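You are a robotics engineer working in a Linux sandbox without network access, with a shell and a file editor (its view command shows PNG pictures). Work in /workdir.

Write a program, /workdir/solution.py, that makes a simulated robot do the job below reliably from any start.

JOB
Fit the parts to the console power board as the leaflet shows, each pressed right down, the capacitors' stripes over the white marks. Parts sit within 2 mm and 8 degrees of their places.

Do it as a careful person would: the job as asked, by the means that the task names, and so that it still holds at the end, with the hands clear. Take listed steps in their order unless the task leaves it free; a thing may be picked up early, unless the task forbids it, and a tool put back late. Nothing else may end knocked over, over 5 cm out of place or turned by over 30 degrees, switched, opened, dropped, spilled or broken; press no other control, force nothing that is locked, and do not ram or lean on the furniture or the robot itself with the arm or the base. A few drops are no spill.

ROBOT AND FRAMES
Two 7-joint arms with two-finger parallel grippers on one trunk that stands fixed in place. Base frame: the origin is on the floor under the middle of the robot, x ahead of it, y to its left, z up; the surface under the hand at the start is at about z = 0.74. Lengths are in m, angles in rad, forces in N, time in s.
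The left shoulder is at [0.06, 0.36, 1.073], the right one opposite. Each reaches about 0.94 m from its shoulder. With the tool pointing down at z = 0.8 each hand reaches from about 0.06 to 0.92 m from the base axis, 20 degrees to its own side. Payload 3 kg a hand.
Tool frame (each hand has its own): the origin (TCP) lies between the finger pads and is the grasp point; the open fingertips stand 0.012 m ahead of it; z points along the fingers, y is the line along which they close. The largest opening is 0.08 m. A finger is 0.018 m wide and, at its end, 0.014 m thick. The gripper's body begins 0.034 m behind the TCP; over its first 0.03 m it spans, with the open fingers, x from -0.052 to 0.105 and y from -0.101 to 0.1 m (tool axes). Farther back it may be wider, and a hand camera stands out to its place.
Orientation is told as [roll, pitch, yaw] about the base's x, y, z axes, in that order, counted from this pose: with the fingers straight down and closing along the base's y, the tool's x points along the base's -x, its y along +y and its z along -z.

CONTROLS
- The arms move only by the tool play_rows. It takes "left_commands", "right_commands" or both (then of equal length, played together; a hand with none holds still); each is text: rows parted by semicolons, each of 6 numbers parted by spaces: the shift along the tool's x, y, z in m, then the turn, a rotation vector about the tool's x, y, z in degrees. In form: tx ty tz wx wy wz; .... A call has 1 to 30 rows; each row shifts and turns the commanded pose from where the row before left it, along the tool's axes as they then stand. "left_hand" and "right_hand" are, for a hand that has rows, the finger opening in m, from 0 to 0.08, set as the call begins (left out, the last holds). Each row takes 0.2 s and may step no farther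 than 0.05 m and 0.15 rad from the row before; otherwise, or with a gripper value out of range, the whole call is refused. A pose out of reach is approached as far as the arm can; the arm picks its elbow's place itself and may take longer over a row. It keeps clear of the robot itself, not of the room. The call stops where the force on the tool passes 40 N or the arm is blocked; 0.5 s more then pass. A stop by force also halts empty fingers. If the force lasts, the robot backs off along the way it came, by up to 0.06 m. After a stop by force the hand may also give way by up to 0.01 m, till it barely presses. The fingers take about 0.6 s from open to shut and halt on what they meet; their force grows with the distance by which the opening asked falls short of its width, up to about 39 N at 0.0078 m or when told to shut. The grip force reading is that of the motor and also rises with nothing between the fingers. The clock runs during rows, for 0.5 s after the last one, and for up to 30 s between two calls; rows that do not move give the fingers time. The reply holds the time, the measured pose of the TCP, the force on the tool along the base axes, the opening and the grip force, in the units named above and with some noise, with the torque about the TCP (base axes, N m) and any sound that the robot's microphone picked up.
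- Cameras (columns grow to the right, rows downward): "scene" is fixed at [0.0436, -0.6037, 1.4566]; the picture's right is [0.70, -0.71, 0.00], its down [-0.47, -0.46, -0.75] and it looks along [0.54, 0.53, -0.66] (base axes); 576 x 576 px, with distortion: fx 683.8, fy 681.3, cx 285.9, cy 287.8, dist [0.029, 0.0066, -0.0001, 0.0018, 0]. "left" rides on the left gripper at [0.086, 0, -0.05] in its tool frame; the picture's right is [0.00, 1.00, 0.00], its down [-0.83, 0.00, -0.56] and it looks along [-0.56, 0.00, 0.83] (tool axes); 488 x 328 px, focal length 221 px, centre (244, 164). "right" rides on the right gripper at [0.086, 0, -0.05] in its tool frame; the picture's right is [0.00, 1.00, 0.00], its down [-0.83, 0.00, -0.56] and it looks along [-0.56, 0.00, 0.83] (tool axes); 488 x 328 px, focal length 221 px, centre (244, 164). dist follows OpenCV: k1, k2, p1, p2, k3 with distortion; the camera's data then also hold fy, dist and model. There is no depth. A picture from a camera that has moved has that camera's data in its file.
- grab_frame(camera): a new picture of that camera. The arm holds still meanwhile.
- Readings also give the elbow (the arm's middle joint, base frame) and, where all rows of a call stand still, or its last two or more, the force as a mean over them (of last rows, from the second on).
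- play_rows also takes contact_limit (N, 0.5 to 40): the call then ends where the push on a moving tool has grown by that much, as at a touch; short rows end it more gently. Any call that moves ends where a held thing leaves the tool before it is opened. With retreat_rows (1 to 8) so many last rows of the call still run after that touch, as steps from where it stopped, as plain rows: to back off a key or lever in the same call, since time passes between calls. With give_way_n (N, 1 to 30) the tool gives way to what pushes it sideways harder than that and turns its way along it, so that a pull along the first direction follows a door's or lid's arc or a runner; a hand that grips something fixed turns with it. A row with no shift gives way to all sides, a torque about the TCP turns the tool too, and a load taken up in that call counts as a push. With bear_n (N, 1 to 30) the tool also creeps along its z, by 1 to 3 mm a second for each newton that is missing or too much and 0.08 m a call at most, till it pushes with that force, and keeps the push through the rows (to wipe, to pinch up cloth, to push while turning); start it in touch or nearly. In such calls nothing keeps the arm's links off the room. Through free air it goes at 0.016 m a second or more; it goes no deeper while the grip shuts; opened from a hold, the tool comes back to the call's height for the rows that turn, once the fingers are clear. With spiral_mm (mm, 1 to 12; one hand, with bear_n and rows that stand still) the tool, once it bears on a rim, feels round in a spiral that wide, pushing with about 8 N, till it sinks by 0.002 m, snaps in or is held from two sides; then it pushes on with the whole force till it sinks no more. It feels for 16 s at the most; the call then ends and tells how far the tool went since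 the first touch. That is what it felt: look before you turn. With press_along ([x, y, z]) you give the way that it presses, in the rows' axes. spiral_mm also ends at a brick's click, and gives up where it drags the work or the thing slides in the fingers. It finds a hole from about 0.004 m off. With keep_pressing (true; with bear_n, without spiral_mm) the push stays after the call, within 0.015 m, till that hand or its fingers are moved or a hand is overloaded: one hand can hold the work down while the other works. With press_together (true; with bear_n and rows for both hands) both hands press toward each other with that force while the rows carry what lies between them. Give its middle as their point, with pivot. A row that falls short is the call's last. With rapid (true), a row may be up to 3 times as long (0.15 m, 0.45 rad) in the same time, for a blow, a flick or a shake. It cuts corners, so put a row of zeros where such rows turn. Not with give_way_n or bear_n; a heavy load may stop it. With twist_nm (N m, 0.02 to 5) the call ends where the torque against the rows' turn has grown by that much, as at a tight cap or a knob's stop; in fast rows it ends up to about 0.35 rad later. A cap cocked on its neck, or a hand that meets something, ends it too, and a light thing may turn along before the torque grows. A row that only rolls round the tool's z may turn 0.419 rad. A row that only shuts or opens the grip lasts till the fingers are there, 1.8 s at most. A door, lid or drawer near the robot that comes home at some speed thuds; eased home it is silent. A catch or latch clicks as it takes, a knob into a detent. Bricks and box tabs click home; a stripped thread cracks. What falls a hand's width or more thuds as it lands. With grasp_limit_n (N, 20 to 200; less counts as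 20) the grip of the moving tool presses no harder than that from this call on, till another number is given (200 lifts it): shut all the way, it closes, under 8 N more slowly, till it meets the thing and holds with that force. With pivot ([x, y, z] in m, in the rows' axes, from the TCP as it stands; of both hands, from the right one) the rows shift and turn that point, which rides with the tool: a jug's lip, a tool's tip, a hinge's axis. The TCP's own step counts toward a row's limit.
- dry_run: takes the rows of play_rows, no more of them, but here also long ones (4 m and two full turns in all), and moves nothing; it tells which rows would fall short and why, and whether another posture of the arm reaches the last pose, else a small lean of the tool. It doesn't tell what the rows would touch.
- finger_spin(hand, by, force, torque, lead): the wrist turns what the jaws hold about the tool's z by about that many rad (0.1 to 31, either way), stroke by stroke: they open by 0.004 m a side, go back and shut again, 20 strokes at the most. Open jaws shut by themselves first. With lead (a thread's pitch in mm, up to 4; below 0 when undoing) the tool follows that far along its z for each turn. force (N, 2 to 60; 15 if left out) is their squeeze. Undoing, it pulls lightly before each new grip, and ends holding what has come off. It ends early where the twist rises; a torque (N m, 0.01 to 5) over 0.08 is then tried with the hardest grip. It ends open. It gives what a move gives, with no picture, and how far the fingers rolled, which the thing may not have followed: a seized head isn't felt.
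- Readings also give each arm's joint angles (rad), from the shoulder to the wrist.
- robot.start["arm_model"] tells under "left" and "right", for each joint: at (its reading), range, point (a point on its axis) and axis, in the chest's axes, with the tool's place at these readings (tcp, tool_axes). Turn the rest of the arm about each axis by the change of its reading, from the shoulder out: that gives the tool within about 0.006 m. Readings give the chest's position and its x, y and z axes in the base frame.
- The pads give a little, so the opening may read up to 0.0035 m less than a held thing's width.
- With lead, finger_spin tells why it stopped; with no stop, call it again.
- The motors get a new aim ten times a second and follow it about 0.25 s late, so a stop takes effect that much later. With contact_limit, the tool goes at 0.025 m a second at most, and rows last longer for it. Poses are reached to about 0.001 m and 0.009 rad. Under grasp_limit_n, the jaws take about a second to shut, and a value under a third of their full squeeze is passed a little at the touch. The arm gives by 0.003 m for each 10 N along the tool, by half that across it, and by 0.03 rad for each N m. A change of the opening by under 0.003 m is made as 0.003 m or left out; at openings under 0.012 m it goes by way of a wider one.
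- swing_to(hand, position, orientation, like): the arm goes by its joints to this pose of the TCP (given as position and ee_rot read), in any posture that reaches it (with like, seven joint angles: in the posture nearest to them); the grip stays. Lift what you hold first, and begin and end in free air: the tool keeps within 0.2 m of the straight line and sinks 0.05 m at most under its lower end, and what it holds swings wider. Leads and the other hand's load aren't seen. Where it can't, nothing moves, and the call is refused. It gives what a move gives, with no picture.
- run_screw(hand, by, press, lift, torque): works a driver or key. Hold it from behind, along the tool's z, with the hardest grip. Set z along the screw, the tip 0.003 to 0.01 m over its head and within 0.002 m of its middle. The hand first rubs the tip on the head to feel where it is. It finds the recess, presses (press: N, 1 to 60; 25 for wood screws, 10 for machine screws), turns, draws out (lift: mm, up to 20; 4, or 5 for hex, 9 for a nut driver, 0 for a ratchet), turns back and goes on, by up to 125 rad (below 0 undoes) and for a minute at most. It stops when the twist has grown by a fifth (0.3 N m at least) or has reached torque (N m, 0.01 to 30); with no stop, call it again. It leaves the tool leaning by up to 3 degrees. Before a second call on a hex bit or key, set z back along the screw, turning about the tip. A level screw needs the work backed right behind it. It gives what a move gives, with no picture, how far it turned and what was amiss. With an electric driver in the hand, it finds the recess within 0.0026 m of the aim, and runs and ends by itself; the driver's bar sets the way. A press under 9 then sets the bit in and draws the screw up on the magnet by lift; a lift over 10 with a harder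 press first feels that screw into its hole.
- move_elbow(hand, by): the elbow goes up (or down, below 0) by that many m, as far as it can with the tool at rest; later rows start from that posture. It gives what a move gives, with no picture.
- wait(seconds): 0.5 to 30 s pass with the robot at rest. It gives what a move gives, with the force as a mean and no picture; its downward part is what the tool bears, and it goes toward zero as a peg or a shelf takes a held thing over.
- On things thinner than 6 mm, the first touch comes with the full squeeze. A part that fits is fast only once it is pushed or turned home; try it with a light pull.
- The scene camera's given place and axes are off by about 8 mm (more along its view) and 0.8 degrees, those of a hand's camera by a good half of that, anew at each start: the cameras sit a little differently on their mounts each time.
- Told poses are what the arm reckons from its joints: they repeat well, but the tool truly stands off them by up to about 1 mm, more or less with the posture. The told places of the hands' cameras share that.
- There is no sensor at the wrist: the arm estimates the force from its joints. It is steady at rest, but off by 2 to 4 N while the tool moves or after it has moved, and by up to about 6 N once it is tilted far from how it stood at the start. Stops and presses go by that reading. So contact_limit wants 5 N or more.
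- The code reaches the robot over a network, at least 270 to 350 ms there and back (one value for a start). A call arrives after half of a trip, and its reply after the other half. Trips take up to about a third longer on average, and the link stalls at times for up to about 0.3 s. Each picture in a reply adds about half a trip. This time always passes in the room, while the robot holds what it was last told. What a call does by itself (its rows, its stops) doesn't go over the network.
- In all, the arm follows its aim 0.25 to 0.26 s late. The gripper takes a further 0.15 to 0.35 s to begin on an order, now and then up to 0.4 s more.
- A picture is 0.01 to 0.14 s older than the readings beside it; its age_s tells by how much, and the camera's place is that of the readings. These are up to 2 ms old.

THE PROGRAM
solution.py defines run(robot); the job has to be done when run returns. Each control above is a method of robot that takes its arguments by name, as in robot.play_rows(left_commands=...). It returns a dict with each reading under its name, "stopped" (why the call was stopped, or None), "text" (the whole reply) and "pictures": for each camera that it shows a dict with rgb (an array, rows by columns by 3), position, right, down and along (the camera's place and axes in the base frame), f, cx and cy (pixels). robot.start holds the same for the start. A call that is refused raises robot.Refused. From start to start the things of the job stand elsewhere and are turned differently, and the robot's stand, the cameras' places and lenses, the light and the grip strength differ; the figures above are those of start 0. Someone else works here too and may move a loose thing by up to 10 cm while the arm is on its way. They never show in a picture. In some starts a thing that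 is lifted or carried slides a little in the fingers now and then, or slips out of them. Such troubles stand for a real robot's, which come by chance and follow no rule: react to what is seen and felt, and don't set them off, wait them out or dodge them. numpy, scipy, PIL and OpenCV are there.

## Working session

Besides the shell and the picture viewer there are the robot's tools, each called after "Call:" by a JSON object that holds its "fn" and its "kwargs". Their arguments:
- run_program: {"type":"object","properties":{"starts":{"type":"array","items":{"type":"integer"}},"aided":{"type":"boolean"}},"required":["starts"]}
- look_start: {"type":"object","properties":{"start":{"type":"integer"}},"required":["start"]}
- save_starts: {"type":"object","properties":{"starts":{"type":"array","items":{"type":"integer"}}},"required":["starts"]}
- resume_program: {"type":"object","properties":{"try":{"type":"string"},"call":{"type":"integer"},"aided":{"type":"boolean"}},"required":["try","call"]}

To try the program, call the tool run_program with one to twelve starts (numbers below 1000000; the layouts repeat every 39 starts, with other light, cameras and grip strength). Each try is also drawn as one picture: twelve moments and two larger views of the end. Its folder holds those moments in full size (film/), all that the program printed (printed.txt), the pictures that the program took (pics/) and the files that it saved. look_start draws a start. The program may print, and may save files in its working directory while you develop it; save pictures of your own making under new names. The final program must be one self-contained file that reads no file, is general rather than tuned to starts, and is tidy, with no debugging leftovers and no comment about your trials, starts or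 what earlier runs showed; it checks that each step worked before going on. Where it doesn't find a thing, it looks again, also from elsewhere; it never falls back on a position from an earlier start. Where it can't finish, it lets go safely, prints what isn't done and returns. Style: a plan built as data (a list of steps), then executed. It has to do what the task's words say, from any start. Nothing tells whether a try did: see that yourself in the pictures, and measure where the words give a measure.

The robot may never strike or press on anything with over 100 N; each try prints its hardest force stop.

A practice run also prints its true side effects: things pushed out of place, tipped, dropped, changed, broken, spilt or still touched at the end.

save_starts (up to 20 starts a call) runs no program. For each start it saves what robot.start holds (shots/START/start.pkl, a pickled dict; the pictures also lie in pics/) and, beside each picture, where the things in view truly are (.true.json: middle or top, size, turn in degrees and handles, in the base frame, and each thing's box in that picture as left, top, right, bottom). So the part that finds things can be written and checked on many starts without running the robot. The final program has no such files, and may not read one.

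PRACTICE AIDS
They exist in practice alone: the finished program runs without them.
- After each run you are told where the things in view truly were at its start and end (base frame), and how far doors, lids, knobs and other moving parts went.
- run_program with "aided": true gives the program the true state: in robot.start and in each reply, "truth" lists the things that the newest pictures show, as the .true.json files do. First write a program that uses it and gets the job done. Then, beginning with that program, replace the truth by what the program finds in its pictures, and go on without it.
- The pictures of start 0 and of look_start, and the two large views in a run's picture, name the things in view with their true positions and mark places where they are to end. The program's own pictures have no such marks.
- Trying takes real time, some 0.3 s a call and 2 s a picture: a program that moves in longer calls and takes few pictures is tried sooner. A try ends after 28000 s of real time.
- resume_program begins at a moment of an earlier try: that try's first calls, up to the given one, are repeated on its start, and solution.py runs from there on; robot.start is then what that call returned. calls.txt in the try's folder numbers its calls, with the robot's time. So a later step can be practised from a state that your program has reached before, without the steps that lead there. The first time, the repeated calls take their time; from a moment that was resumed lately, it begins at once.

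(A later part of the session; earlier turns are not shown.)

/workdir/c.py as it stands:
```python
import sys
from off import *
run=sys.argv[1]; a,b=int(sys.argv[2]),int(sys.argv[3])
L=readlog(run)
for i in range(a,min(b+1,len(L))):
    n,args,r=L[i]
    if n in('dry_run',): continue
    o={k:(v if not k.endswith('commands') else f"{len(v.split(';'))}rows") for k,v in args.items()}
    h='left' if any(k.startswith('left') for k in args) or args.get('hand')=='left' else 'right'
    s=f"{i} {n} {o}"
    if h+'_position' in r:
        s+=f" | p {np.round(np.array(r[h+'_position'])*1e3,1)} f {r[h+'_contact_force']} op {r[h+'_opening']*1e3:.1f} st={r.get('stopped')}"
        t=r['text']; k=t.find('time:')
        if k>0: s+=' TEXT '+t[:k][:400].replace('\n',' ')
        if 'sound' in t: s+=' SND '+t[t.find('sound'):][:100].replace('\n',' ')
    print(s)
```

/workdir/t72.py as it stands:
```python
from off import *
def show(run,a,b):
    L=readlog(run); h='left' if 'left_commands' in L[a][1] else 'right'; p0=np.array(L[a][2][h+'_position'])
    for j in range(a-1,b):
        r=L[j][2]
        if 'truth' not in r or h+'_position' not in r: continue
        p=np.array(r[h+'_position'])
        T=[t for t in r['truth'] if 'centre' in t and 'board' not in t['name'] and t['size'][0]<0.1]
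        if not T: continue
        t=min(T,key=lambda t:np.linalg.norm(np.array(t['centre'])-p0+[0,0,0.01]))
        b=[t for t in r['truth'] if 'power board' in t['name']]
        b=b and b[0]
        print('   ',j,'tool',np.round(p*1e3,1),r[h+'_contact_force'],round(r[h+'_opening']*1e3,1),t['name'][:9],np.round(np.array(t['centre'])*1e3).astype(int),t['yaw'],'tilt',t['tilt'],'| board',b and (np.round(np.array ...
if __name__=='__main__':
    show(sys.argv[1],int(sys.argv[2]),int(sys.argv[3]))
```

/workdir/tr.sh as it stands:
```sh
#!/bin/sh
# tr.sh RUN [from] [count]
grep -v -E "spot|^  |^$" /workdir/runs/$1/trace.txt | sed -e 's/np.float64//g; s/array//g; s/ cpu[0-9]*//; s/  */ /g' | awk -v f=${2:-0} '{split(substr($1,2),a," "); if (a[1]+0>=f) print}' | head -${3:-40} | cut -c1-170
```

```bash
cd /workdir; export OMP_NUM_THREADS=1 OPENBLAS_NUM_THREADS=1; ./tr.sh 039_start172 420 60; python3 c.py 039_start172 440 460
```

```text
[421 808s] slide 1.2 [ 0.58 0.14 -1.07] [-0.02 -0.13 0.02] 0.68
[421 808s] mark C4 [-0.76 0.3 ] 0.96 0.16
[421 808s] mark T1 [-0.4 0.08] 0.84 0.16
[421 808s] mark C2 [-0.25 0.06] 0.86 0.17
[421 808s] mark Q1 [-0.63 -0.05] 0.94 0.13
[421 808s] mark C5 [-0.55 0.32] 0.96 0.18
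[421 808s] mark C3 [-0.25 0.18] 0.94 0.17
[421 808s] mark L1 [-0.45 -0.27] 0.91 0.12
[421 808s] mark C6 [-0.34 0.35] 0.95 0.2
[421 808s] mark D1 [-0.31 -0.23] 0.79 0.14
[421 808s] board moved [-0.4 -0.01 0.22] 9
[423 812s] settle [ 1.64 -0. 2.12 -0.28 -0.29 0.24] [ 0.34 0.39 -0.08 0.28 0. 0.19]
[425 814s] settle [ 0.64 0.1 -0.98 0.4 0.11 0.24] [-0.46 0.39 0.42 -0.17 0.17 -0.27]
[426 815s] settle [-0.46 0.39 0.42 -0.17 0.17 -0.27] [ 0.44 -0.51 0.22 -0.28 -0.11 0.18]
[426 815s] above [0.44 0.51 8.28]
[427 820s] reply: stopped in row 3 (right hand): it sank and bears again, or is held from two sides; the commanded pose is now t ['the right tool went since the first tou
[427 820s] pressed [ 0.14 0.01 -1.22] [-0.9 -0.8 0.9]
[430 825s] mark C4 [ 0.45 -0.3 ] 0.96 0.17
[430 825s] mark T1 [ 0.46 -0.15] 0.79 0.17
[430 825s] mark C2 [0.32 0.1 ] 0.94 0.17
[430 825s] mark Q1 [ 0.49 -0.15] 0.9 0.14
[430 825s] mark C5 [ 0.43 -0.28] 0.96 0.18
[430 825s] mark C3 [ 0.25 -0.08] 0.95 0.18
[430 825s] mark L1 [0.59 0. ] 0.94 0.13
[430 825s] mark C6 [ 0.4 -0.39] 0.95 0.2
[430 825s] board moved [ 0.42 -0.11 -0.15] 8
[430 825s] FITTED D1
[436 836s] TROUBLE the part is not where it was
[444 854s] ends 696 223 had 0 now 474
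[444 854s] review copper choke [451.45 145.62 757.77] [-0.01 1. 0.02] 232 0.34 False 999
[444 854s] fetch L1 1.4 left (([ 0. , 8.3 , 12.13]), ([-0. , -0.98, 0.21]), (0.97), (0.034))
[447 861s] hover [0.33 0.48 0.06] 0.6 248 0.39
[449 865s] close in [ 0.26 -0.02 0.41]
[450 868s] grip 25.4 of 24.0
[451 869s] draw out [-0.1 0. -0.6] 0.3 4.1
[452 871s] meet [ 0. -60. 120.]
[454 875s] reply: stopped in row 10 (left hand): the held thing left the tool; the commanded pose is now the measured one []
[454 875s] TROUBLE the part slipped out of the left hand
[454 875s] search round copper choke [413.6 22.73 747.87]
[466 898s] combed []
[466 898s] search table copper choke
[507 959s] combed []
[507 959s] combed []
[507 959s] search table copper choke
[547 1041s] combed []
[547 1041s] combed []
[547 1041s] search table copper choke
[588 1124s] combed []
[588 1124s] combed []
[588 1124s] search table copper choke
[629 1210s] combed []
[629 1210s] combed []
[631 1245s] GAVE UP the copper choke for L1 is nowhere to be seen
[631 1245s] end
440 play_rows {'left_commands': '12rows', 'left_hand': 0.08} | p [461.5 144.4 820.4] f [0.6, 0.1, -0.4] op 80.0 st=None
441 grab_frame {'camera': 'left'}
443 play_rows {'left_commands': '17rows', 'left_hand': 0.08} | p [448.1 134.7 820.5] f [-1.7, -0.2, 0.6] op 80.0 st=None
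444 grab_frame {'camera': 'left'}
446 play_rows {'left_commands': '4rows', 'left_hand': 0.034} | p [452.8 156.8 809.3] f [-1.6, -1.3, -0.8] op 33.4 st=None
447 grab_frame {'camera': 'left'}
448 play_rows {'left_commands': '4rows'} | p [452.4 152.2 789.5] f [-1.2, -1.6, -0.4] op 33.4 st=None
449 play_rows {'left_commands': '5rows', 'contact_limit': 7.0} | p [451.9 147.  765.8] f [-1.6, -0.6, -0.2] op 33.4 st=None
450 play_rows {'left_commands': '5rows', 'left_hand': 0.0} | p [451.9 146.9 765.9] f [-1.7, -0.6, -0.1] op 25.4 st=None
451 play_rows {'left_commands': '3rows'} | p [451.8 146.8 770.1] f [-1.7, -0.6, -0.8] op 25.4 st=None
452 play_rows {'left_commands': '7rows'} | p [451.9 146.7 824.5] f [-0.5, -1.3, -1.0] op 25.4 st=None
454 play_rows {'left_commands': '10rows'} | p [413.6  22.9 862.6] f [-2.6, -2.7, -2.2] op 0.0 st=stopped in row 10 (left hand): the held thing left the tool; the commanded pose is now the measured one
456 play_rows {'left_commands': '17rows', 'left_hand': 0.08} | p [ 500.2  450.2 1010.3] f [-1.2, -1.1, 0.4] op 79.7 st=None
457 swing_to {'hand': 'left', 'position': [np.float64(0.5), np.float64(0.45), np.float64(1.01)], 'orientation': [0, 0, 0], 'like': [np.float64(0.0028905037784647813), np.float64(-0.2232499832678043), np.float64(-0.20295239650730482), np.float64(2.483482523521113), np.float64(-0.05847866784405975), np.float64(0.8776874768494796), np.float64(-0.1577241517625358)]} | p [ 500.1  449.7 1010.2] f [0.1, -1.3, 0.2] op 79.7 st=None
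459 play_rows {'left_commands': '14rows', 'left_hand': 0.08} | p [402.7  58.7 881.2] f [0.1, -0.6, 0.0] op 79.7 st=None
460 grab_frame {'camera': 'left'}
```

```bash
cd /workdir; cat src/85_fitter.py src/99_run.py
```

```text
# ------------------------------------------------------------------------- handling the parts

PRESS = 25.0                # N, to push a part home
PULL = 4.5 * MM             # of lift, which pulls with about 13 N on a part that does not follow
HOVER = 36 * MM             # of a part's underside over the board, before it goes down
SHADE = 0.45                # how much darker than usual a part may show under a hand
MOST_MOVES = 30             # for one footprint
MOST_SURVEYS = 4            # of the whole table, for one footprint
MOST_MISSES = 4             # with one hold on a part
PALM_SHAPE = Shape(box(21, 101, (-140, -34), "other"))


def in_hand(arm, view):
    """A view in the frame of the tool that holds a part, with that hand hiding what it covers."""
    view = replace(view, camera=inverse(arm.tool) @ view.camera, dim=SHADE)
    fingers, window = finger_shape(arm.opening), (0, 0, *view.hidden.shape[::-1])
    labels = draw(fingers, inverse(view.camera), view.lens, window)[0]
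    jaws = np.array([0] + [material == "black" for material in fingers.materials], np.uint8)[labels]
    view.ground = GROUNDS.index("jaw") * cv2.dilate(jaws, np.ones((3, 3), np.uint8))
    if view.hand != arm.hand:
        palm = draw(PALM_SHAPE, inverse(view.camera), view.lens, window)[1]
        view.hidden = np.max([view.hidden, palm, finger_nearness(view, np.eye(4), arm.opening)], 0)
    return view


def grip_freedom(load):
    """How a part may sit between two flat pads: options for fitting it in the tool frame."""
    spin = 15 if KINDS[load.name].round else 0.5
    return {"axes": frame(load.pose[:3, 2], np.cross(Y, load.pose[:3, 2])), "spread": (4, 2, 4, 0.5, 3, spin)}


def refitted_in_hand(load, views, tilts):
    """A held part as the views show it, which may have swung between the pads by about one of these angles."""
    def swung(angle):
        return replace(load, pose=pose(rotation=turn(Y, angle)) @ load.pose)

    options = [fitted_part(swung(angle), views, **grip_freedom(swung(angle))) for angle in tilts]
    return max(options, key=lambda part: part.gain - 0.5 * angle_between(part.pose, load.pose))


def sought_in_hand(load, views):
    """A held part as the views show it, which may have slid any way between the pads."""
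    shifts = [reach * MM * turn(Y, angle) @ X for reach, step in ((0, 360), (7, 60), (14, 45)) for angle in range(0, 360, step)]
    options = [refitted_in_hand(replace(load, pose=shifted(load.pose, shift)), views, (0, 30, -30)) for shift in shifts]
    return max(options, key=lambda part: part.gain * (1 - 10 * np.linalg.norm(part.middle - load.middle)))


def held_grasp(arm):
    return Grasp(inverse(arm.load.pose), round(arm.span + 0.8 * MM, 4), 1.0)


class Fitter(Worker):
    """Takes the parts from the table, turns them over between the hands and presses them into the board."""

    def __init__(self, robot):
        super().__init__(robot)
        self.detours = 0            # how often a part was laid down again on the way to the present footprint
        self.surveys = 0            # how often the table was searched for its part

    def fit(self, place):
        """Work towards one footprint, move by move, until its part is home."""
        self.detours = self.setbacks = self.surveys = 0
        self.bench.fumbles = []
        for arm in self.arms:
            arm.mishaps = []
        for _ in range(MOST_MOVES):
            try:
                self.advance(Planner(self.bench, self.arms, place, SET_DOWN_COST * (1 + self.detours)))
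            except Trouble as trouble:
                trace("TROUBLE", trouble)  # DBG
                self.setbacks += 1
                self.errand[0].mishaps.append(self.errand[1])
                for arm in self.arms:
                    arm.misses += 1
                self.recover()
            if place in self.bench.fitted:
                return
            if self.surveys >= MOST_SURVEYS and not self.bench.candidates(PLACES[place][0]) and not any(arm.load for arm in self.arms):
                raise Trouble(f"the {PLACES[place][0]} for {place} is nowhere to be seen")
        raise Trouble(f"the {PLACES[place][0]} did not go into {place}")

    def advance(self, planner):
        """Make the move that the state of the hands calls for."""
        arm = next((arm for arm in self.arms if arm.load), None)
        if arm is None:
            parts, litter = self.bench.candidates(planner.name), self.bench.near(self.bench.seat(planner.place)[:3, 3])
            if self.rig.missing:
                return self.search_round()
            if litter and self.setbacks % 4 < 3:
                return self.clear_away(litter[0], planner)
            return self.fetch(planner, parts) if parts else self.search_table(planner.name)
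        if arm.load.name == planner.name and arm.misses < MOST_MISSES:
            if seatings(self.bench, arm, planner.place, [held_grasp(arm)], 0.3 * MM):
                return self.insert(arm, planner.place)
            taker = self.rig.other(arm)
            cost, giving, taking = best_pair([held_grasp(arm)], planner.finals[taker.hand], 1.8 * MM)
            meeting = meeting_pose(self.bench, arm, giving, taker, taking) if cost < planner.detour + 1.5 else None
            if meeting is not None:
                return self.hand_over(arm, meeting, taking, planner.finals[taker.hand])
        return self.set_down(arm, planner)

    def nearest_arm(self, point):
        return self.rig.arms["left" if point[1] > 0 else "right"]

    def search_round(self):
        """Look for a part round the point at which it went missing."""
        bench, (name, point), self.rig.missing = self.bench, self.rig.missing, None
        point, known = np.r_[point[:2], bench.tray[2, 3]], len(bench.candidates(name))
        trace("search round", name, point * 1e3)  # DBG
        views = self.look_around(self.nearest_arm(point), point, 0, (0.22, 0.28), 3)
        keep("search", views, bench=bench, name=name, point=point)  # DBG
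        centre = apply(inverse(bench.tray), point)[:2]
        bench.discover(views, centre, (0.16, 0.16))
        if len(bench.candidates(name)) <= known:
            bench.comb(name, views, centre, (0.085, 0.085))

    def search_table(self, name):
        """Map the whole table anew, each time from other sides, and comb it for a part that does not show."""
        bench, self.surveys = self.bench, self.surveys + 1
        trace("search table", name)  # DBG
        views = [view for arm in self.arms for view in self.survey(arm, (0, 40, -40)[self.surveys % 3])]
        bench.locate_leaflet(views)
        bench.locate_tray(views)
        views = [bench.backdrop(view) for view in views]
        views += self.look_around(self.nearest_arm(bench.board[:3, 3]), bench.board[:3, 3], 90 * (self.surveys % 2), (0.22, 0.28))
        keep("survey", views, bench=bench, name=name)  # DBG
        bench.loose = []
        bench.discover(views, *TABLE_REGION)
        for region in ((apply(inverse(bench.tray), bench.board[:3, 3])[:2], BOARD_HALF + 15 * MM), TABLE_REGION):
            if not bench.candidates(name):
                bench.comb(name, views, *region)

    def fetch(self, planner, parts):
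        """Have a close look at the handiest of these parts, then pick it up or make room for that."""
        (_, arm, grasp), part = min(((planner.choose(part), part) for part in parts), key=lambda option: option[0][0])
        point = part.middle
        yaw = yaw_and_lean(part.pose @ grasp.pose)[0] if grasp else 0
        views = self.look_around(arm or self.nearest_arm(point), point, yaw, (0.135, 0.18, 0.24))
        keep("review", views, before=part, bench=self.bench)  # DBG
        known = len(self.bench.candidates(planner.name))
        part = self.bench.review(views, part)
        if part is None:
            if len(self.bench.candidates(planner.name)) < known:
                self.rig.missing = planner.name, point
            raise Trouble("the part is not where it was")
        cost, arm, grasp = planner.choose(part)
        trace("fetch", planner.place, round(cost, 1), arm and arm.hand, grasp and (grasp.pose[:3, 3] * 1e3, grasp.pose[:3, 2], round(grasp.hold, 2), grasp.opening))  # DBG
        if cost > planner.detour + 3.5:
            cost, arm, grasp = min((cost, arm, grasp), planner.snatch(part), key=lambda option: option[0])
            trace("  or", round(cost, 1), grasp and (grasp.rough, yaw_and_lean(part.pose @ grasp.pose), grasp.width, grasp.opening))  # DBG
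            (effort, *way), (toil, neighbour) = planner.push(part), planner.blocker(part)
            trace("  push would cost", round(effort, 1), "clearing", round(toil, 1), neighbour and neighbour.name)  # DBG
            if toil < min(effort, cost):
                return self.clear_away(neighbour, planner)
            if effort < cost:
                return self.push(part, *way)
        if grasp is None:
            raise Trouble(f"the {part.name} cannot be got at")
        return self.pick(arm, part, grasp)

    def clear_away(self, part, planner):
        """Fetch a part that lies in the way; unless it is the one that is wanted, the next move lays it aside."""
        trace("clear away", part.name, part.middle * 1e3)  # DBG
        self.fetch(planner if part.name == planner.name else planner.for_litter(part), [part])

    def pick(self, arm, part, grasp):
        rig, bench = self.rig, self.bench
        self.go(arm, part.pose @ grasp.pose @ pose(-APPROACH * Z), grasp.opening)
        view = replace(bench.backdrop(rig.look(arm)), dim=SHADE)
        if not part.planted and bench.best_views([view], part.middle):
            fresh = fitted_part(part, [view], spread=(3, 3, 0.3, 0.5, 0.5, 5), stages=(2, 1, 1, 0, 0))
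            keep("hover", [view], before=part, after=fresh)  # DBG
            trace("  hover", (fresh.middle - part.middle) * 1e3, round(angle_between(fresh.pose, part.pose), 1), round(fresh.gain), round(fresh.share, 2))  # DBG
            if fresh.share > 0.4 * part.share and np.linalg.norm(fresh.middle - part.middle) < 4 * MM:
                part.pose = fresh.pose
            elif not arm.bad_luck(arm.tool):
                raise Trouble("the part has moved")
        goal = part.pose @ grasp.pose
        try:
            self.close_in(arm, goal)
            slack = arm.force
            self.take_hold(arm, part, grasp)
            self.draw_out(arm, slack)
        except Trouble:
            bench.fumbles.append(goal)
            self.let_go(arm, grasp.opening)
            raise
        bench.loose.remove(part)
        arm.misses += MOST_MISSES * grasp.rough
        rig.slide(arm, shifted(arm.aim, 0.055 * Z))

    def draw_out(self, arm, slack):
        """Ease a part off the table; if its pins stick in a pad, work them loose by twisting under a light pull."""
        start = shifted(arm.aim, GIVE * np.clip((arm.force - slack) * (1, 1, 0), -20, 20))
        upright = (start @ arm.load.pose)[2, 2] > 0.9
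        for _ in range(12):
            goal = shifted(start, (arm.tool[2, 3] + PULL - start[2, 3]) * Z)
            self.rig.play(arm, [between(arm.aim, goal, 0.5), goal, goal])
            trace("  draw out", arm.force - slack, round((goal[2, 3] - arm.tool[2, 3]) * 1e3, 1), round((goal[2, 3] - start[2, 3]) * 1e3, 1))  # DBG
            if goal[2, 3] - arm.tool[2, 3] < 0.55 * PULL or arm.force[2] - slack[2] > -6:
                return
            if not upright:
                break
            axis = apply(goal, arm.load.middle)
            angles = ((8, 16, 16, 8, 0, -8, -16, -16, -8, 0) * 3)
            self.rig.play(arm, [pose(axis - turn(Z, angle) @ axis, turn(Z, angle)) @ goal for angle in angles])
            arm.misses = 1
        raise Trouble("the part is stuck")

    def close_in(self, arm, goal):
        """Bring open fingers round a part, feeling for anything in their way."""
        self.rig.slide(arm, goal @ pose(-24 * MM * Z))
        self.rig.settle(arm, goal @ pose(-24 * MM * Z))
        reply = self.rig.play(arm, straight(arm.aim, goal, 0.005), contact_limit=TOUCH)
        trace("  close in", to_vector(inverse(goal) @ arm.tool)[:3] * 1e3)  # DBG
        if not reply["stopped"]:
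            self.rig.settle(arm, goal)
        if distance(arm.tool, goal) > 2.5 * MM:
            raise Trouble("the fingers met something on their way")

    def take_hold(self, arm, part, grasp):
        """Shut the fingers and make sure that the part is between them."""
        self.rig.grip(arm, 0.0)
        trace("  grip", round(arm.opening * 1e3, 1), "of", grasp.width * 1e3)  # DBG
        if not (0.45 if grasp.rough else 0.6) * grasp.width - 1 * MM < arm.opening < grasp.width + 3 * MM:
            raise Trouble("the fingers did not meet the part")
        x, _, z = (inverse(arm.tool) @ part.pose @ grasp.pose)[:3, 3]
        arm.load = replace(part, pose=pose((x, 0, z)) @ inverse(grasp.pose), planted=False)
        arm.span, arm.misses = arm.opening, int(arm.opening > grasp.width + 2 * MM)

    def let_go(self, arm, opening):
        """Open the fingers this far and draw them back."""
        arm.load = None
        self.rig.grip(arm, opening)
        self.rig.slide(arm, arm.aim @ pose(-APPROACH * Z))

    def measure(self, arm, before, views):
        """Bring what was known of a held part up to date from views in its holder's frame."""
        part = refitted_in_hand(before, views, (0, 20, -20))
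        slid = np.linalg.norm(part.middle - before.middle) > 4 * MM or part.pose[:3, 2] @ before.pose[:3, 2] < 0.99
        if slid or arm.misses or not part.credible:
            views = [*views, in_hand(arm, self.rig.look(arm, False))]
            part = sought_in_hand(before, views)
        arm.load = best_way_round(part, views, **grip_freedom(part))
        part = arm.load  # DBG
        trace("  measure", to_vector(part.pose @ inverse(before.pose))[3:] * 57.3, (part.middle - before.middle) * 1e3, round(part.gain), round(part.share, 2))  # DBG
        keep("measure", views, before=before, after=part, tool=arm.tool, opening=arm.opening, hand=arm.hand)  # DBG

    def hand_over(self, giver, meeting, taking, choices):
        """Pass a part to the other hand, which takes it from its top."""
        rig, taker = self.rig, self.rig.other(giver)
        trace("meet", apply(inverse(self.bench.tray), (meeting @ taking.pose)[:3, 3]) * 1e3)  # DBG
        self.go(giver, meeting @ inverse(giver.load.pose))
        ready = meeting @ taking.pose @ pose(-APPROACH * Z)
        asides = [ready @ pose((0, side * 0.045, -0.01)) for side in (1, -1)]
        room = gaps(HAND_BODY + finger_solids(OPEN), asides, giver.solids().at(giver.tool) + self.bench.obstacles(), 0.06)
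        sights = [[pose(point) for point in np.linspace(apply(T, CAMERA_PLACE), meeting[:3, 3], 12)] for T in asides]
        sights = [gaps(solid(1, 1, 1), line, HAND_BODY.at(giver.tool), 0.012).min() for line in sights]
        views = []
        for stop in (asides[np.argmax(np.minimum(room, 0.02) + 0.5 * np.array(sights) + 0.1 * room)], ready):
            self.travel(taker, stop, taking.opening)
            views.append(in_hand(giver, rig.look(taker, False)))
        self.measure(giver, giver.load, views)
        part_pose = giver.tool @ giver.load.pose
        choices = [grasp for grasp in choices if angle_between(part_pose @ grasp.pose, taker.aim) < 50]
        _, _, taking = best_pair([held_grasp(giver)], within_reach(taker, choices, part_pose), 1.2 * MM)
        if taking is None:
            raise Trouble("the part sits otherwise in the fingers than was planned")
        goal = part_pose @ taking.pose
        trace("hand over", taking.pose[:3, 3] * 1e3, taking.pose[:3, 1], round(taking.hold, 2))  # DBG
        self.travel(taker, goal @ pose(-APPROACH * Z), taking.opening)
        try:
            self.close_in(taker, goal)
            self.take_hold(taker, replace(giver.load, pose=part_pose), taking)
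        except Trouble:
            self.let_go(taker, taking.opening)
            raise
        self.let_go(giver, max(giver.span + 8 * MM, NARROWEST))

    def inspect(self, arm):
        """Show a held part to the other hand's camera from two sides, and from more while it is in doubt."""
        viewer, side, before = self.rig.other(arm), arm.side, arm.load
        height = KINDS[before.name].size[2] * MM
        rotation, sight = turn(X, 52 * side) @ pointing(-75 * side), turn(X, 40 * side) @ -Z
        turns = [turn(X, -50 * side) @ pointing(yaw * side) for yaw in (-40, 40, 140, 95, -90)]
        for spot, _ in handling_spots(self.bench, before.name):
            point = spot + 0.12 * Z
            post = pose(point - (0.105 + 0.7 * height) * sight - rotation @ CAMERA_PLACE, rotation)
            stances = [pose(point - R @ apply(before.pose, 0.3 * height * Z), R) for R in turns]
            stances = [T for T in stances if arm.strain_at(T) < 0.8 and gaps(arm.solids(), T, self.bench.obstacles())[0] > 8 * MM]
            if len(stances) > 2 and viewer.strain_at(post) < 0.8 and gaps(viewer.solids(), post, self.bench.obstacles())[0] > 8 * MM:
                break
        else:
            raise Trouble("there is no room to look at the part")
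        trace("inspect", apply(inverse(self.bench.tray), point) * 1e3, len(stances))  # DBG
        self.go(arm, stances[0])
        self.travel(viewer, post, OPEN)
        views = [in_hand(arm, self.rig.look(viewer, False))]
        for stance in stances[1:]:
            if (path := self.route(arm, stance)) is not None:
                self.rig.move(arm, path)
                views.append(in_hand(arm, self.rig.look(viewer, False)))
                self.measure(arm, before, views)
                if min(arm.load.end_lead, arm.load.spin_lead) >= SURE and arm.load.credible:
                    return

    def as_held(self, arm, view):
        """The held part as the holder's own picture shows it, or None if it has slid in the fingers."""
        own, load = in_hand(arm, view), arm.load
        part = refitted_in_hand(load, [own], (0,))
        before, after = (own.project(apply(T, KINDS[load.name].shape.corners))[0] for T in (load.pose, part.pose))
        shift = np.linalg.norm(np.mean(after - before, 0))
        keep("slide", [own], before=load, after=part, tool=arm.tool)  # DBG
        trace("  slide", round(shift, 1), (part.middle - load.middle) * 1e3, to_vector(part.pose @ inverse(load.pose))[3:] * 57.3, round(part.share, 2))  # DBG
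        return part if shift < 5.5 and angle_between(part.pose, load.pose) < 8 and part.credible else None

    def insert(self, arm, place):
        """Set the held part on its footprint and press it home."""
        rig, bench = self.rig, self.bench
        checked = arm.misses > 0 or arm.load.spin_lead < SURE
        if checked:
            self.inspect(arm)
        ways = seatings(bench, arm, place, [held_grasp(arm)], 0.3 * MM)
        if not ways:
            raise Trouble("the part sits otherwise in the fingers than was planned")
        grasp, seat = ways[0]
        self.go(arm, shifted(seat @ grasp.pose, HOVER * Z))
        view, hold = rig.look(arm, False), inverse(bench.board) @ seat
        if seen := self.as_held(arm, view):
            spin = to_vector(inverse(arm.load.pose) @ seen.pose)[5] * KINDS[seen.name].round
            hold = hold @ from_vector(np.r_[np.zeros(5), -spin / 2])
        elif not checked:
            raise Trouble("the part has slid in the fingers")
        if not self.track_board(arm, view):
            self.find_board_again(arm)
            self.go(arm, shifted(bench.board @ hold @ grasp.pose, HOVER * Z))
        if not self.press_home(arm, bench.board @ hold @ grasp.pose):
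            rig.slide(arm, shifted(arm.aim, HOVER * Z))
            raise Trouble("the pins did not find their holes")
        bench.fitted.append(place)
        self.let_go(arm, grasp.opening)
        if not rig.snapped:
            print(f"The part on {place} holds fast, but was not heard to snap home.")
        view = rig.look(arm)
        self.track_board(arm, view)
        keep("seated", [view], before=Part(PLACES[place][0], bench.board @ hold), bench=bench)  # DBG
        trace("FITTED", place)  # DBG

    def press_home(self, arm, goal):
        """Lower the held part until the tool is at its goal, feeling for the holes; tell whether it went in."""
        rig = self.rig
        rig.snapped = False
        rig.slide(arm, shifted(goal, 26 * MM * Z))
        rig.settle(arm, shifted(goal, 26 * MM * Z))
        if not rig.play(arm, straight(arm.aim, shifted(goal, 9 * MM * Z), 0.005), contact_limit=TOUCH)["stopped"]:
            rig.settle(arm, shifted(goal, 8.5 * MM * Z))
        trace("  above", (arm.tool[:3, 3] - goal[:3, 3]) * 1e3)  # DBG
        if arm.tool[2, 3] - goal[2, 3] > 14 * MM:
            return False
        rig.play(arm, [arm.aim] * 3, bear_n=PRESS, spiral_mm=4, press_along=list(-arm.aim[2, :3]))
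        trace("  pressed", (arm.tool[:3, 3] - goal[:3, 3]) * 1e3, arm.force)  # DBG
        rig.ease_off(arm)
        return self.see_home(arm, goal)

    def see_home(self, arm, goal):
        """After a press that may have gone wrong, either get the part home (True) or draw it off the board (False)."""
        if not self.rig.snapped and arm.tool[2, 3] - goal[2, 3] < 1.5 * MM:
            self.drive_in(arm, goal, 0.0)
        for sway in (3 * MM, 5 * MM):
            if not self.rig.snapped:
                if self.comes_free(arm):
                    return False
                self.drive_in(arm, goal, sway)
        return True

    def drive_in(self, arm, goal, sway):
        """Right a part that stands aslant in its holes, push it straight down and rock it round by so much."""
        bearing, deep = shifted(arm.aim, -2 * MM * Z), shifted(goal, -9 * MM * Z)
        corners = [arm.aim, bearing, shifted(goal, (bearing[2, 3] - goal[2, 3]) * Z), deep]
        path = [between(*leg, (row + 1) / rows) for *leg, rows in zip(corners, corners[1:], (2, 5, 8)) for row in range(rows)]
        path += [shifted(deep, sway * turn(Z, angle) @ X) for angle in range(0, 361, 30)] + [deep] * 2
        if not self.rig.play(arm, path, contact_limit=PRESS + 10)["stopped"]:
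            arm.aim = deep
        trace("  driven in", (arm.tool[:3, 3] - goal[:3, 3]) * 1e3, arm.force, self.rig.snapped)  # DBG
        self.rig.play(arm, [arm.tool])

    def comes_free(self, arm):
        """Lift the held part a little off the board; if the board comes along, put both down again."""
        start, views = arm.aim, []
        for lift in (0, 12 * MM):
            self.rig.slide(arm, shifted(start, lift * Z), 0.004)
            views.append(self.past_load(arm, self.rig.look(arm, False)))
        likeness = self.bench.board_likeness(views, apply(start, arm.load.middle))
        trace("  comes free", likeness)  # DBG
        keep("lift", views, bench=self.bench, point=apply(start, arm.load.middle))  # DBG
        if likeness < 0.5:
            self.rig.play(arm, straight(arm.aim, start, 0.003), contact_limit=TOUCH)
        return likeness >= 0.5

    def past_load(self, arm, view):
        """A view of the bench in which the held part, if any, hides what lies behind it."""
        view = self.bench.backdrop(view)
        if arm.load:
            local = inverse(view.camera) @ arm.tool @ arm.load.pose
            held = draw(KINDS[arm.load.name].shape, local, view.lens, (0, 0, *view.hidden.shape[::-1]))[1]
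            view.hidden = np.maximum(view.hidden, held)
        return view

    def track_board(self, arm, view):
        """Follow the board in a view that the held part may partly block; False if it is not where it was."""
        view = self.past_load(arm, view)
        keep("footprint", [view], bench=self.bench)  # DBG
        return self.bench.track_board(view)

    def find_board_again(self, arm):
        """Look at the board from higher up, and follow it if it has been moved."""
        bench, before = self.bench, self.bench.board
        views = [self.look_from(arm, viewpoint(before[:3, 3], 0.22, pointing(yaw, 10))) for yaw in (30, -30)]
        views = [view for view in views if view]
        if views:
            bench.locate_board(views)
            trace("board again", to_vector(inverse(before) @ bench.board) * 1e3)  # DBG
            keep("board", views, bench=bench, old=before)  # DBG
            if distance(before, bench.board) < 3 * MM and angle_between(before, bench.board) < 1.5:
                bench.board = before

    def set_down(self, arm, planner):
        """Lay the held part on a free patch of the mat, turned so that it is easy to take again."""
        bench, load = self.bench, arm.load
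        body, obstacles, middle = part_solids(load.name), bench.obstacles(), KINDS[load.name].middle
        spots = [(u, v) for v in (-0.1, -0.075, -0.03, 0.02) for u in np.arange(-0.29, 0.3, 0.029)]
        spots = [apply(bench.tray, (*spot, 0)) for spot in sorted(spots, key=lambda spot: -spot[1] + 0.3 * abs(spot[0]))]
        spots = [spot for spot in spots if gaps(solid(34, 34, (1, 60), round=True), pose(spot), obstacles)[0] > 0]
        options = []
        hand = HAND_BODY + finger_solids(min(arm.span + 16 * MM, OPEN), arm.span)
        for spot, pitch, yaw in itertools.product(spots[:10:2], resting_pitches(load), (0, 90, -90, 45, -45, 180)):
            lying = pose(rotation=pointing(yaw, pitch)) @ load.pose
            for fall, limit in itertools.product(np.array([0, 4, 8, 14, 22]) * MM, (50, 40, 30, 20)):
                held = pose(rotation=pointing(yaw, np.clip(pitch, -limit, limit)))
                goal, rest = (shifted(T, spot - (*apply(posed, middle)[:2], body.at(posed).extent(Z)[0] - lift))
                              for T, posed, lift in ((held, held @ load.pose, fall), (lying, lying, 0)))
                if gaps(hand, shifted(goal, 2 * MM * Z), obstacles)[0] > 0 and gaps(HAND_BODY, goal, obstacles)[0] > 5 * MM:
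                    cost = 0.05 * max(0.0, abs(pitch) - limit) + 400 * fall + arm.strain_at(goal) + 2 * arm.bad_luck(goal)
                    options += [(cost, goal, Part(load.name, rest, share=1.0))] if np.isfinite(cost) else []
                    break
        if not options:
            raise Trouble("there is no free place to lay the part")
        options = sorted(options, key=lambda option: option[0])[:8]
        if planner and load.name == planner.name:
            options.sort(key=lambda option: option[0] + planner.choose(option[2])[0])
        cost, goal, part = options[0]
        trace("set down", round(cost, 1), apply(inverse(bench.tray), part.middle) * 1e3, yaw_and_lean(goal))  # DBG
        self.go(arm, shifted(goal, 0.04 * Z))
        for _ in range(2):
            if distance(arm.tool, goal) > 5 * MM:
                self.rig.play(arm, straight(arm.aim, goal, 0.004) + [goal], contact_limit=TOUCH)
        bench.loose.append(part)
        self.detours += 1
        self.let_go(arm, min(arm.span + 16 * MM, OPEN))

    def push(self, part, arm, shove, shift):
        """Shove a part that the fingers cannot get round to a freer place."""
        trace("push", arm.hand, shift * 1e3, yaw_and_lean(shove.start), shove.opening, shove.drags)  # DBG
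        rig, start = self.rig, shove.start
        self.go(arm, start @ pose(-APPROACH * Z), shove.opening)
        try:
            self.close_in(arm, start)
            if shove.drags:
                rig.play(arm, straight(arm.aim, shifted(start, -8 * MM * Z), 0.002), contact_limit=TOUCH)
                trace("  on top", (arm.tool[:3, 3] - start[:3, 3]) * 1e3, arm.force)  # DBG
                rig.play(arm, [shifted(arm.tool, -1.5 * MM * Z)])
                trace("  bearing", (arm.tool[:3, 3] - start[:3, 3]) * 1e3, arm.force)  # DBG
            goal = shifted(arm.aim, shift * (1 + (not shove.drags) * 4 * MM / np.linalg.norm(shift)))
            rig.play(arm, straight(arm.aim, goal, 0.0012 if shove.drags else 0.003), contact_limit=TOUCH + 3)
            trace("  shoved", (arm.tool[:3, 3] - goal[:3, 3]) * 1e3, arm.force)  # DBG
            part.pose = shifted(part.pose, shift + (arm.tool[:3, 3] - goal[:3, 3]) * (1, 1, 0))
            rig.slide(arm, shifted(arm.aim, 8 * MM * Z) if shove.drags else between(arm.aim, start, 0.1))
        finally:
            rig.slide(arm, arm.aim @ pose(-APPROACH * Z))

    def stand_clear(self):
        """Lay down whatever a hand still holds, and take both hands away."""
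        for arm in self.arms:
            for _ in range(3):
                with suppress(Trouble):
                    if arm.load:
                        self.set_down(arm, None)
                self.recover()
        for arm in sorted(self.arms, key=lambda arm: -arm.tool[2, 3]):
            self.park(arm)


# ----------------------------------------------------------------------------------- the plan

PLAN = [
    ("get_bearings",),
    ("fit", "J2"), ("fit", "J1"),
    ("fit", "C1"), ("fit", "RV1"),
    ("fit", "D1"),
    ("fit", "L1"),
    ("fit", "T1"),
    ("fit", "C5"), ("fit", "C4"), ("fit", "C6"),
    ("fit", "Q1"),
    ("fit", "C2"), ("fit", "C3"),
    ("stand_clear",),
]


def run(robot):
    fitter = Fitter(robot)
    try:
        for skill, *arguments in PLAN:
            getattr(fitter, skill)(*arguments)
    except Trouble as trouble:
        left = [place for skill, *places in PLAN for place in places if not fitter.bench or place not in fitter.bench.fitted]
        print(f"Stopped, as {trouble}. Not fitted: {', '.join(left) or 'nothing'}.")
        with suppress(Trouble):
            fitter.stand_clear()
        trace("GAVE UP", trouble)  # DBG
```

```bash
cd /workdir; export OMP_NUM_THREADS=1 OPENBLAS_NUM_THREADS=1; python3 t72.py 039_start172 452 466; ls runs/039_start172; cat runs/039_start172/printed.txt | tail -5; ls runs/039_start172/film; cat src/80_work.py
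```

```text
    451 tool [451.8 146.8 770.1] [-1.7, -0.6, -0.8] 25.4 copper ch [452 150 762] -3.0 tilt 90 | board (array([515,  10, 757]), -90.0, 0) False
    452 tool [451.9 146.7 824.5] [-0.5, -1.3, -1.0] 25.4 copper ch [452 150 817] -3.0 tilt 90 | board (array([515,  10, 757]), -90.0, 0) False
    454 tool [413.6  22.9 862.6] [-2.6, -2.7, -2.2] 0.0 mains con [481 106 770] -90.0 tilt 0 | board (array([515,  10, 757]), -90.0, 0) False
calls.txt
film
film.png
keep.pkl
log.pkl
pics
printed.txt
solution.py
trace.txt
Stopped, as the copper choke for L1 is nowhere to be seen. Not fitted: L1, T1, C5, C4, C6, Q1, C2, C3.
00_0s.png
01_39s.png
02_75s.png
03_144s.png
04_202s.png
05_287s.png
06_395s.png
07_547s.png
08_751s.png
09_880s.png
10_1072s.png
11_1245s.png

# ----------------------------------------------------------------------- travelling and looking

# Views of the board for calibrating a camera: pitch and yaw of the tool, and distance.
CALIBRATION_VIEWS = ((0, 0, 0.21), (12, 70, 0.17), (5, 0, 0.14), (12, -70, 0.17), (25, 0, 0.19))
# Views that cover the table: camera place beside the tray's middle, pitch of the tool.
SURVEY_VIEWS = {
    "left": ((0.0, 0.0, 12), (-0.17, 0.0, 12), (-0.34, 0.02, 12), (-0.34, -0.13, 25), (-0.17, -0.13, 25)),
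    "right": ((0.0, -0.13, 25), (0.17, -0.13, 25), (0.34, -0.13, 25), (0.34, 0.02, 12), (0.17, 0.0, 12)),
}
TABLE_REGION = ((0.0, 0.04), (0.456, 0.22))
FINGER_BIAS = np.array([0.9, 0.0, -0.1]) * MM


class Worker:
    """Moves the hands about the bench without touching anything, and keeps track of what is on it."""

    def __init__(self, robot):
        self.rig = Rig(robot)
        self.arms = list(self.rig.arms.values())
        self.bench = None
        self.errand = None          # the arm that travelled last, and its goal
        self.setbacks = 0           # moves that went wrong on the way to the present footprint

    def surroundings(self, arm):
        """What a hand has to keep clear of: the other hand, and the things on the bench once they are known."""
        other = self.rig.other(arm)
        return [other.solids().at(other.tool)] + ([self.bench.obstacles()] if self.bench else [])

    def route(self, arm, goal, opening=None):
        """A path to a pose that keeps clear of everything, or None."""
        start, body, groups = arm.aim, arm.solids(), self.surroundings(arm)
        if opening is not None:
            body += finger_solids(max(opening, arm.opening), min(opening, arm.opening))
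        rooms = [np.clip(gaps(body, [start, goal], group).min() - 1 * MM, -5 * MM, 20 * MM) for group in groups]
        detours = [()]
        if self.bench:
            table, front = self.bench.tray[2, 3], self.bench.tray[0, 3] - 0.03
            for height in (table + 0.10, table + 0.17):
                up, down = (shifted(T, max(0.0, height - T[2, 3]) * Z) for T in (start, goal))
                back, forth = (shifted(T, min(0.0, front - T[0, 3]) * X) for T in (up, down))
                detours += [(down,), (up,), (up, down), (up, forth, down), (up, back, down), (up, back, forth, down)]
            out, lead = (T @ pose(-0.07 * Z) for T in (start, goal))
            hub = pose((max(0.5, front), 0.2 * arm.side, table + 0.22), pointing())
            detours += [(out,), (lead,), (out, lead), (hub,), (hub, lead), (out, hub), (out, hub, lead), (up, hub, down)]
        tried = set()
        for share, corners in itertools.product((1.0, 0.4), detours):
            path, joints, last = [], arm.joints, start
            for corner in (*corners, goal):
                if distance(last, corner) < 1e-6 and angle_between(last, corner) < 0.01:
                    continue
                plain = [(0, yaw_change(last, corner), joints)] if share < 1 else []
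                for _, yaw, joints in arm.ways_round(joints, last, corner) or plain:
                    fine = sweep(last, corner, yaw, 0.012, 6)
                    if all(gaps(body, fine, group).min() >= min(room, share * room) for group, room in zip(groups, rooms)):
                        path += [*sweep(last, corner, yaw), corner]
                        last = corner
                        break
                else:
                    break
            else:
                path = path[:-1] or [goal]
                outline = np.round(path, 3).tobytes()
                if outline not in tried and self.rig.can_follow(arm, path):
                    return path
                tried.add(outline)
                if len(tried) == 8:
                    break
        return None

    def go(self, arm, goal, opening=None):
        """Travel to a pose in free air; the other hand, if empty, first gets out of the way."""
        other = self.rig.other(arm)
        if not other.load and (other.side * (other.tool[1, 3] - goal[1, 3]) < 0.36 or other.side * other.tool[1, 3] < 0.2):
            self.park(other)
        if abs(arm.joints[2]) > (1.5 if arm.load else 1.1):
            self.park(arm)
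        try:
            self.travel(arm, goal, opening)
        except NoWay:
            if distance(arm.tool, arm.park) < 0.02:
                raise
            self.park(arm)
            self.travel(arm, goal, opening)

    def park(self, arm):
        try:
            if distance(arm.tool, arm.park) > 0.02:
                self.travel(arm, arm.park, None if arm.load else OPEN)
        except NoWay:
            self.back_off(arm)
        self.rig.unwind(arm)

    def back_off(self, arm):
        """Take a hand up and to its own side, as far as its joints let it go, until it has room to swing."""
        def room(path):
            return min(gaps(arm.solids(), path, group).min() for group in self.surroundings(arm))

        for elbow_lift in (0.1, -0.2, 0.1):
            x, y, z = arm.aim[:3, 3]
            goals = [(min(x, 0.5), y + arm.side * aside, np.clip(z + 0.1, 0.97, 1.05)) for aside in (0.14, 0.07, 0.0)]
            path = max((straight(arm.aim, pose(goal, arm.aim[:3, :3]), 0.015) for goal in goals), key=room)
            if room(path) < min(5 * MM, room([arm.aim]) - 1 * MM):
                break
            self.rig.play(arm, path, contact_limit=2 * TOUCH)
            trace("  backed off", arm.tool[:3, 3] * 1e3, arm.joints)  # DBG
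            if arm.tool[2, 3] > 0.915:
                return
            self.rig.lift_elbow(arm, elbow_lift)
        raise NoWay(f"the {arm.hand} hand cannot get away")

    def travel(self, arm, goal, opening=None):
        self.errand = arm, goal
        path = self.route(arm, goal, opening)
        if path is None:
            raise NoWay(f"no clear way for the {arm.hand} hand")
        self.rig.move(arm, path, opening)

    def recover(self):
        """Get both hands up into free air."""
        for arm in self.arms:
            if self.bench and gaps(arm.solids(), arm.tool, self.bench.obstacles())[0] < 10 * MM:
                with suppress(Trouble):
                    self.rig.play(arm, straight(arm.aim, shifted(arm.aim, 0.05 * Z), 0.01))

    def look_from(self, arm, goal):
        """A picture from a pose, or None if the hand cannot get there."""
        if np.isinf(arm.strain_at(goal)):
            return None
        if self.bench and gaps(arm.solids() + finger_solids(OPEN), goal, self.bench.obstacles())[0] < 12 * MM:
            return None
        load = arm.load
        try:
            self.go(arm, goal, None if load else OPEN)
        except Trouble as trouble:
            trace("  no view:", trouble)  # DBG
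            if arm.load is not load:
                raise
            self.recover()
            return None
        return self.rig.look(arm)

    def look_around(self, arm, point, yaw, distances, count=2):
        """Pictures of a point from different sides, as near to either side of this yaw as there is room."""
        views, sights = [], []
        first = 1 if nearest_turn(yaw_and_lean(arm.aim)[0], yaw) > yaw else -1
        offsets = (55, -55, 30, -30, 90, -90, 0, 130, -130, 180)
        viewers = [arm] if arm.load else [arm, self.rig.other(arm)]
        for apart, viewer, away, aside, offset in itertools.product((27, 15), viewers, distances, (0, 0.4, -0.4), offsets):
            rotation = pointing(yaw + first * offset + (0, 40, -20, 80, 20)[self.setbacks % 5])
            goal = viewpoint(point + aside * away * rotation[:, 1], away, rotation)
            sight = apply(goal, CAMERA_PLACE) - point
            sight /= np.linalg.norm(sight)
            if len(views) == count or len(sights) == count + 3:
                break
            if all(sight @ taken < np.cos(np.radians(apart)) for taken in sights) and (view := self.look_from(viewer, goal)):
                views += self.bench.best_views([self.bench.backdrop(view)], point)
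                sights.append(sight)
        return views

    def survey(self, arm, yaw=0):
        """Pictures of this arm's half of the table."""
        views = [self.look_from(arm, viewpoint(apply(self.bench.tray, (u, v, 0.25)), 0, pointing(yaw, pitch)))
                 for u, v, pitch in SURVEY_VIEWS[arm.hand]]
        return [view for view in views if view]

    def find_board(self):
        """Search for the board, from one place after another."""
        for x, y in ((0.42, 0.0), (0.36, -0.2), (0.36, 0.2), (0.46, 0.0)):
            arm = self.rig.arms["left" if y >= 0 else "right"]
            view = self.look_from(arm, pose((x, y, 1.0), pointing()))
            if view:
                board, score = search_board(view, 0.765)
                if score > 0.35 and (sighting := sight_board(view, board)):
                    position, x_axis = sighting[2][:3, 3], sighting[2][:3, 0]
                    return pose((*position[:2], board[2, 3]), frame(Z, x_axis))
        raise Trouble("the board is nowhere to be seen")

    def get_bearings(self):
        """Find the board, calibrate the cameras on it and map the table."""
        for arm in self.arms:
            self.rig.move(arm, straight(arm.aim, shifted(arm.aim, (min(0.0, 0.45 - arm.aim[0, 3]), 0, 0.02))))
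        self.bench = Bench(self.find_board())
        board = self.bench.board
        close, wide = [], []
        for arm in self.arms:
            close += [self.look_from(arm, viewpoint(apply(board, (0, -0.01, 0)), away, pointing(yaw, pitch)))
                      for pitch, yaw, away in CALIBRATION_VIEWS]
            wide += self.survey(arm)
        self.take_stock([view for view in close if view], wide)

    def take_stock(self, close, wide):
        board = self.bench.board
        sightings = [(view, *sighting[:2]) for view in close + wide[::3] if (sighting := sight_board(view, board))]
        for arm in self.arms:
            if sum(view.hand == arm.hand for view, _, _ in sightings) < 2:
                raise Trouble(f"the {arm.hand} camera did not make out the board")
            arm.card = mat_colour([view for view in close + wide if view.hand == arm.hand])
            _state["cards"][arm.hand] = arm.card  # DBG
        for view in close + wide:
            view.colours = balanced(view.rgb, self.rig.arms[view.hand].card, True)
        fingers, told = {}, {arm.hand: arm.eye for arm in self.arms}
        for _ in range(2):
            board, eyes, offsets = calibrate(sightings, board, told, fingers)
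            fingers = fingers or {hand: grasp_point([view for view in close if view.hand == hand], eyes[hand]) for hand in HANDS}
        for arm in self.arms:
            arm.eye, arm.offset = eyes[arm.hand], offsets[arm.hand]
            arm.tool = arm.aim = shifted(arm.tool, arm.offset)
        for view in close + wide:
            view.tool = shifted(view.tool, offsets[view.hand])
            view.camera = view.tool @ eyes[view.hand]
            view.hidden = finger_nearness(view, view.tool, view.opening)
        trace("board", board[:3, 3] * 1e3, np.degrees(to_vector(board)[3:]), len(sightings), [(to_vector(inverse(told[h]) @ eyes[h]) * 1e3, offsets[h] * 1e3) for h in HANDS])  # DBG
        self.bench = Bench(pose(board[:3, 3], frame(Z, board[:3, 0])))
        self.bench.locate_tray(wide)
        self.bench.locate_leaflet(wide)
        trace("tray", to_vector(inverse(board) @ self.bench.tray) * 1e3, "leaflet", to_vector(inverse(board) @ self.bench.leaflet) * 1e3)  # DBG
        self.bench.discover([self.bench.backdrop(view) for view in close + wide], *TABLE_REGION)


def grasp_point(views, eye):
    """Where a hand's fingers show its grasp point to be, in the frame of its camera."""
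    seen = []
    for view in views:
        bare = replace(view, camera=eye, hidden=np.zeros_like(view.hidden))
        T, _ = fit_shape(finger_shape(view.opening), np.eye(4), [bare], (3, 3, 3, 0.01, 0.01, 0.01), stages=(2, 2, 1, 1, 0, 0))
        seen.append(apply(inverse(eye) @ T, -FINGER_BIAS))
    return np.median(seen, 0)Traceback (most recent call last):
  File "/workdir/t72.py", line 15, in <module>
    show(sys.argv[1],int(sys.argv[2]),int(sys.argv[3]))
    ~~~~^^^^^^^^^^^^^^^^^^^^^^^^^^^^^^^^^^^^^^^^^^^^^^^
  File "/workdir/t72.py", line 8, in show
    T=[t for t in r['truth'] if 'centre' in t and 'board' not in t['name'] and t['size'][0]<0.1]
                                                                               ~^^^^^^^^
KeyError: 'size'
```

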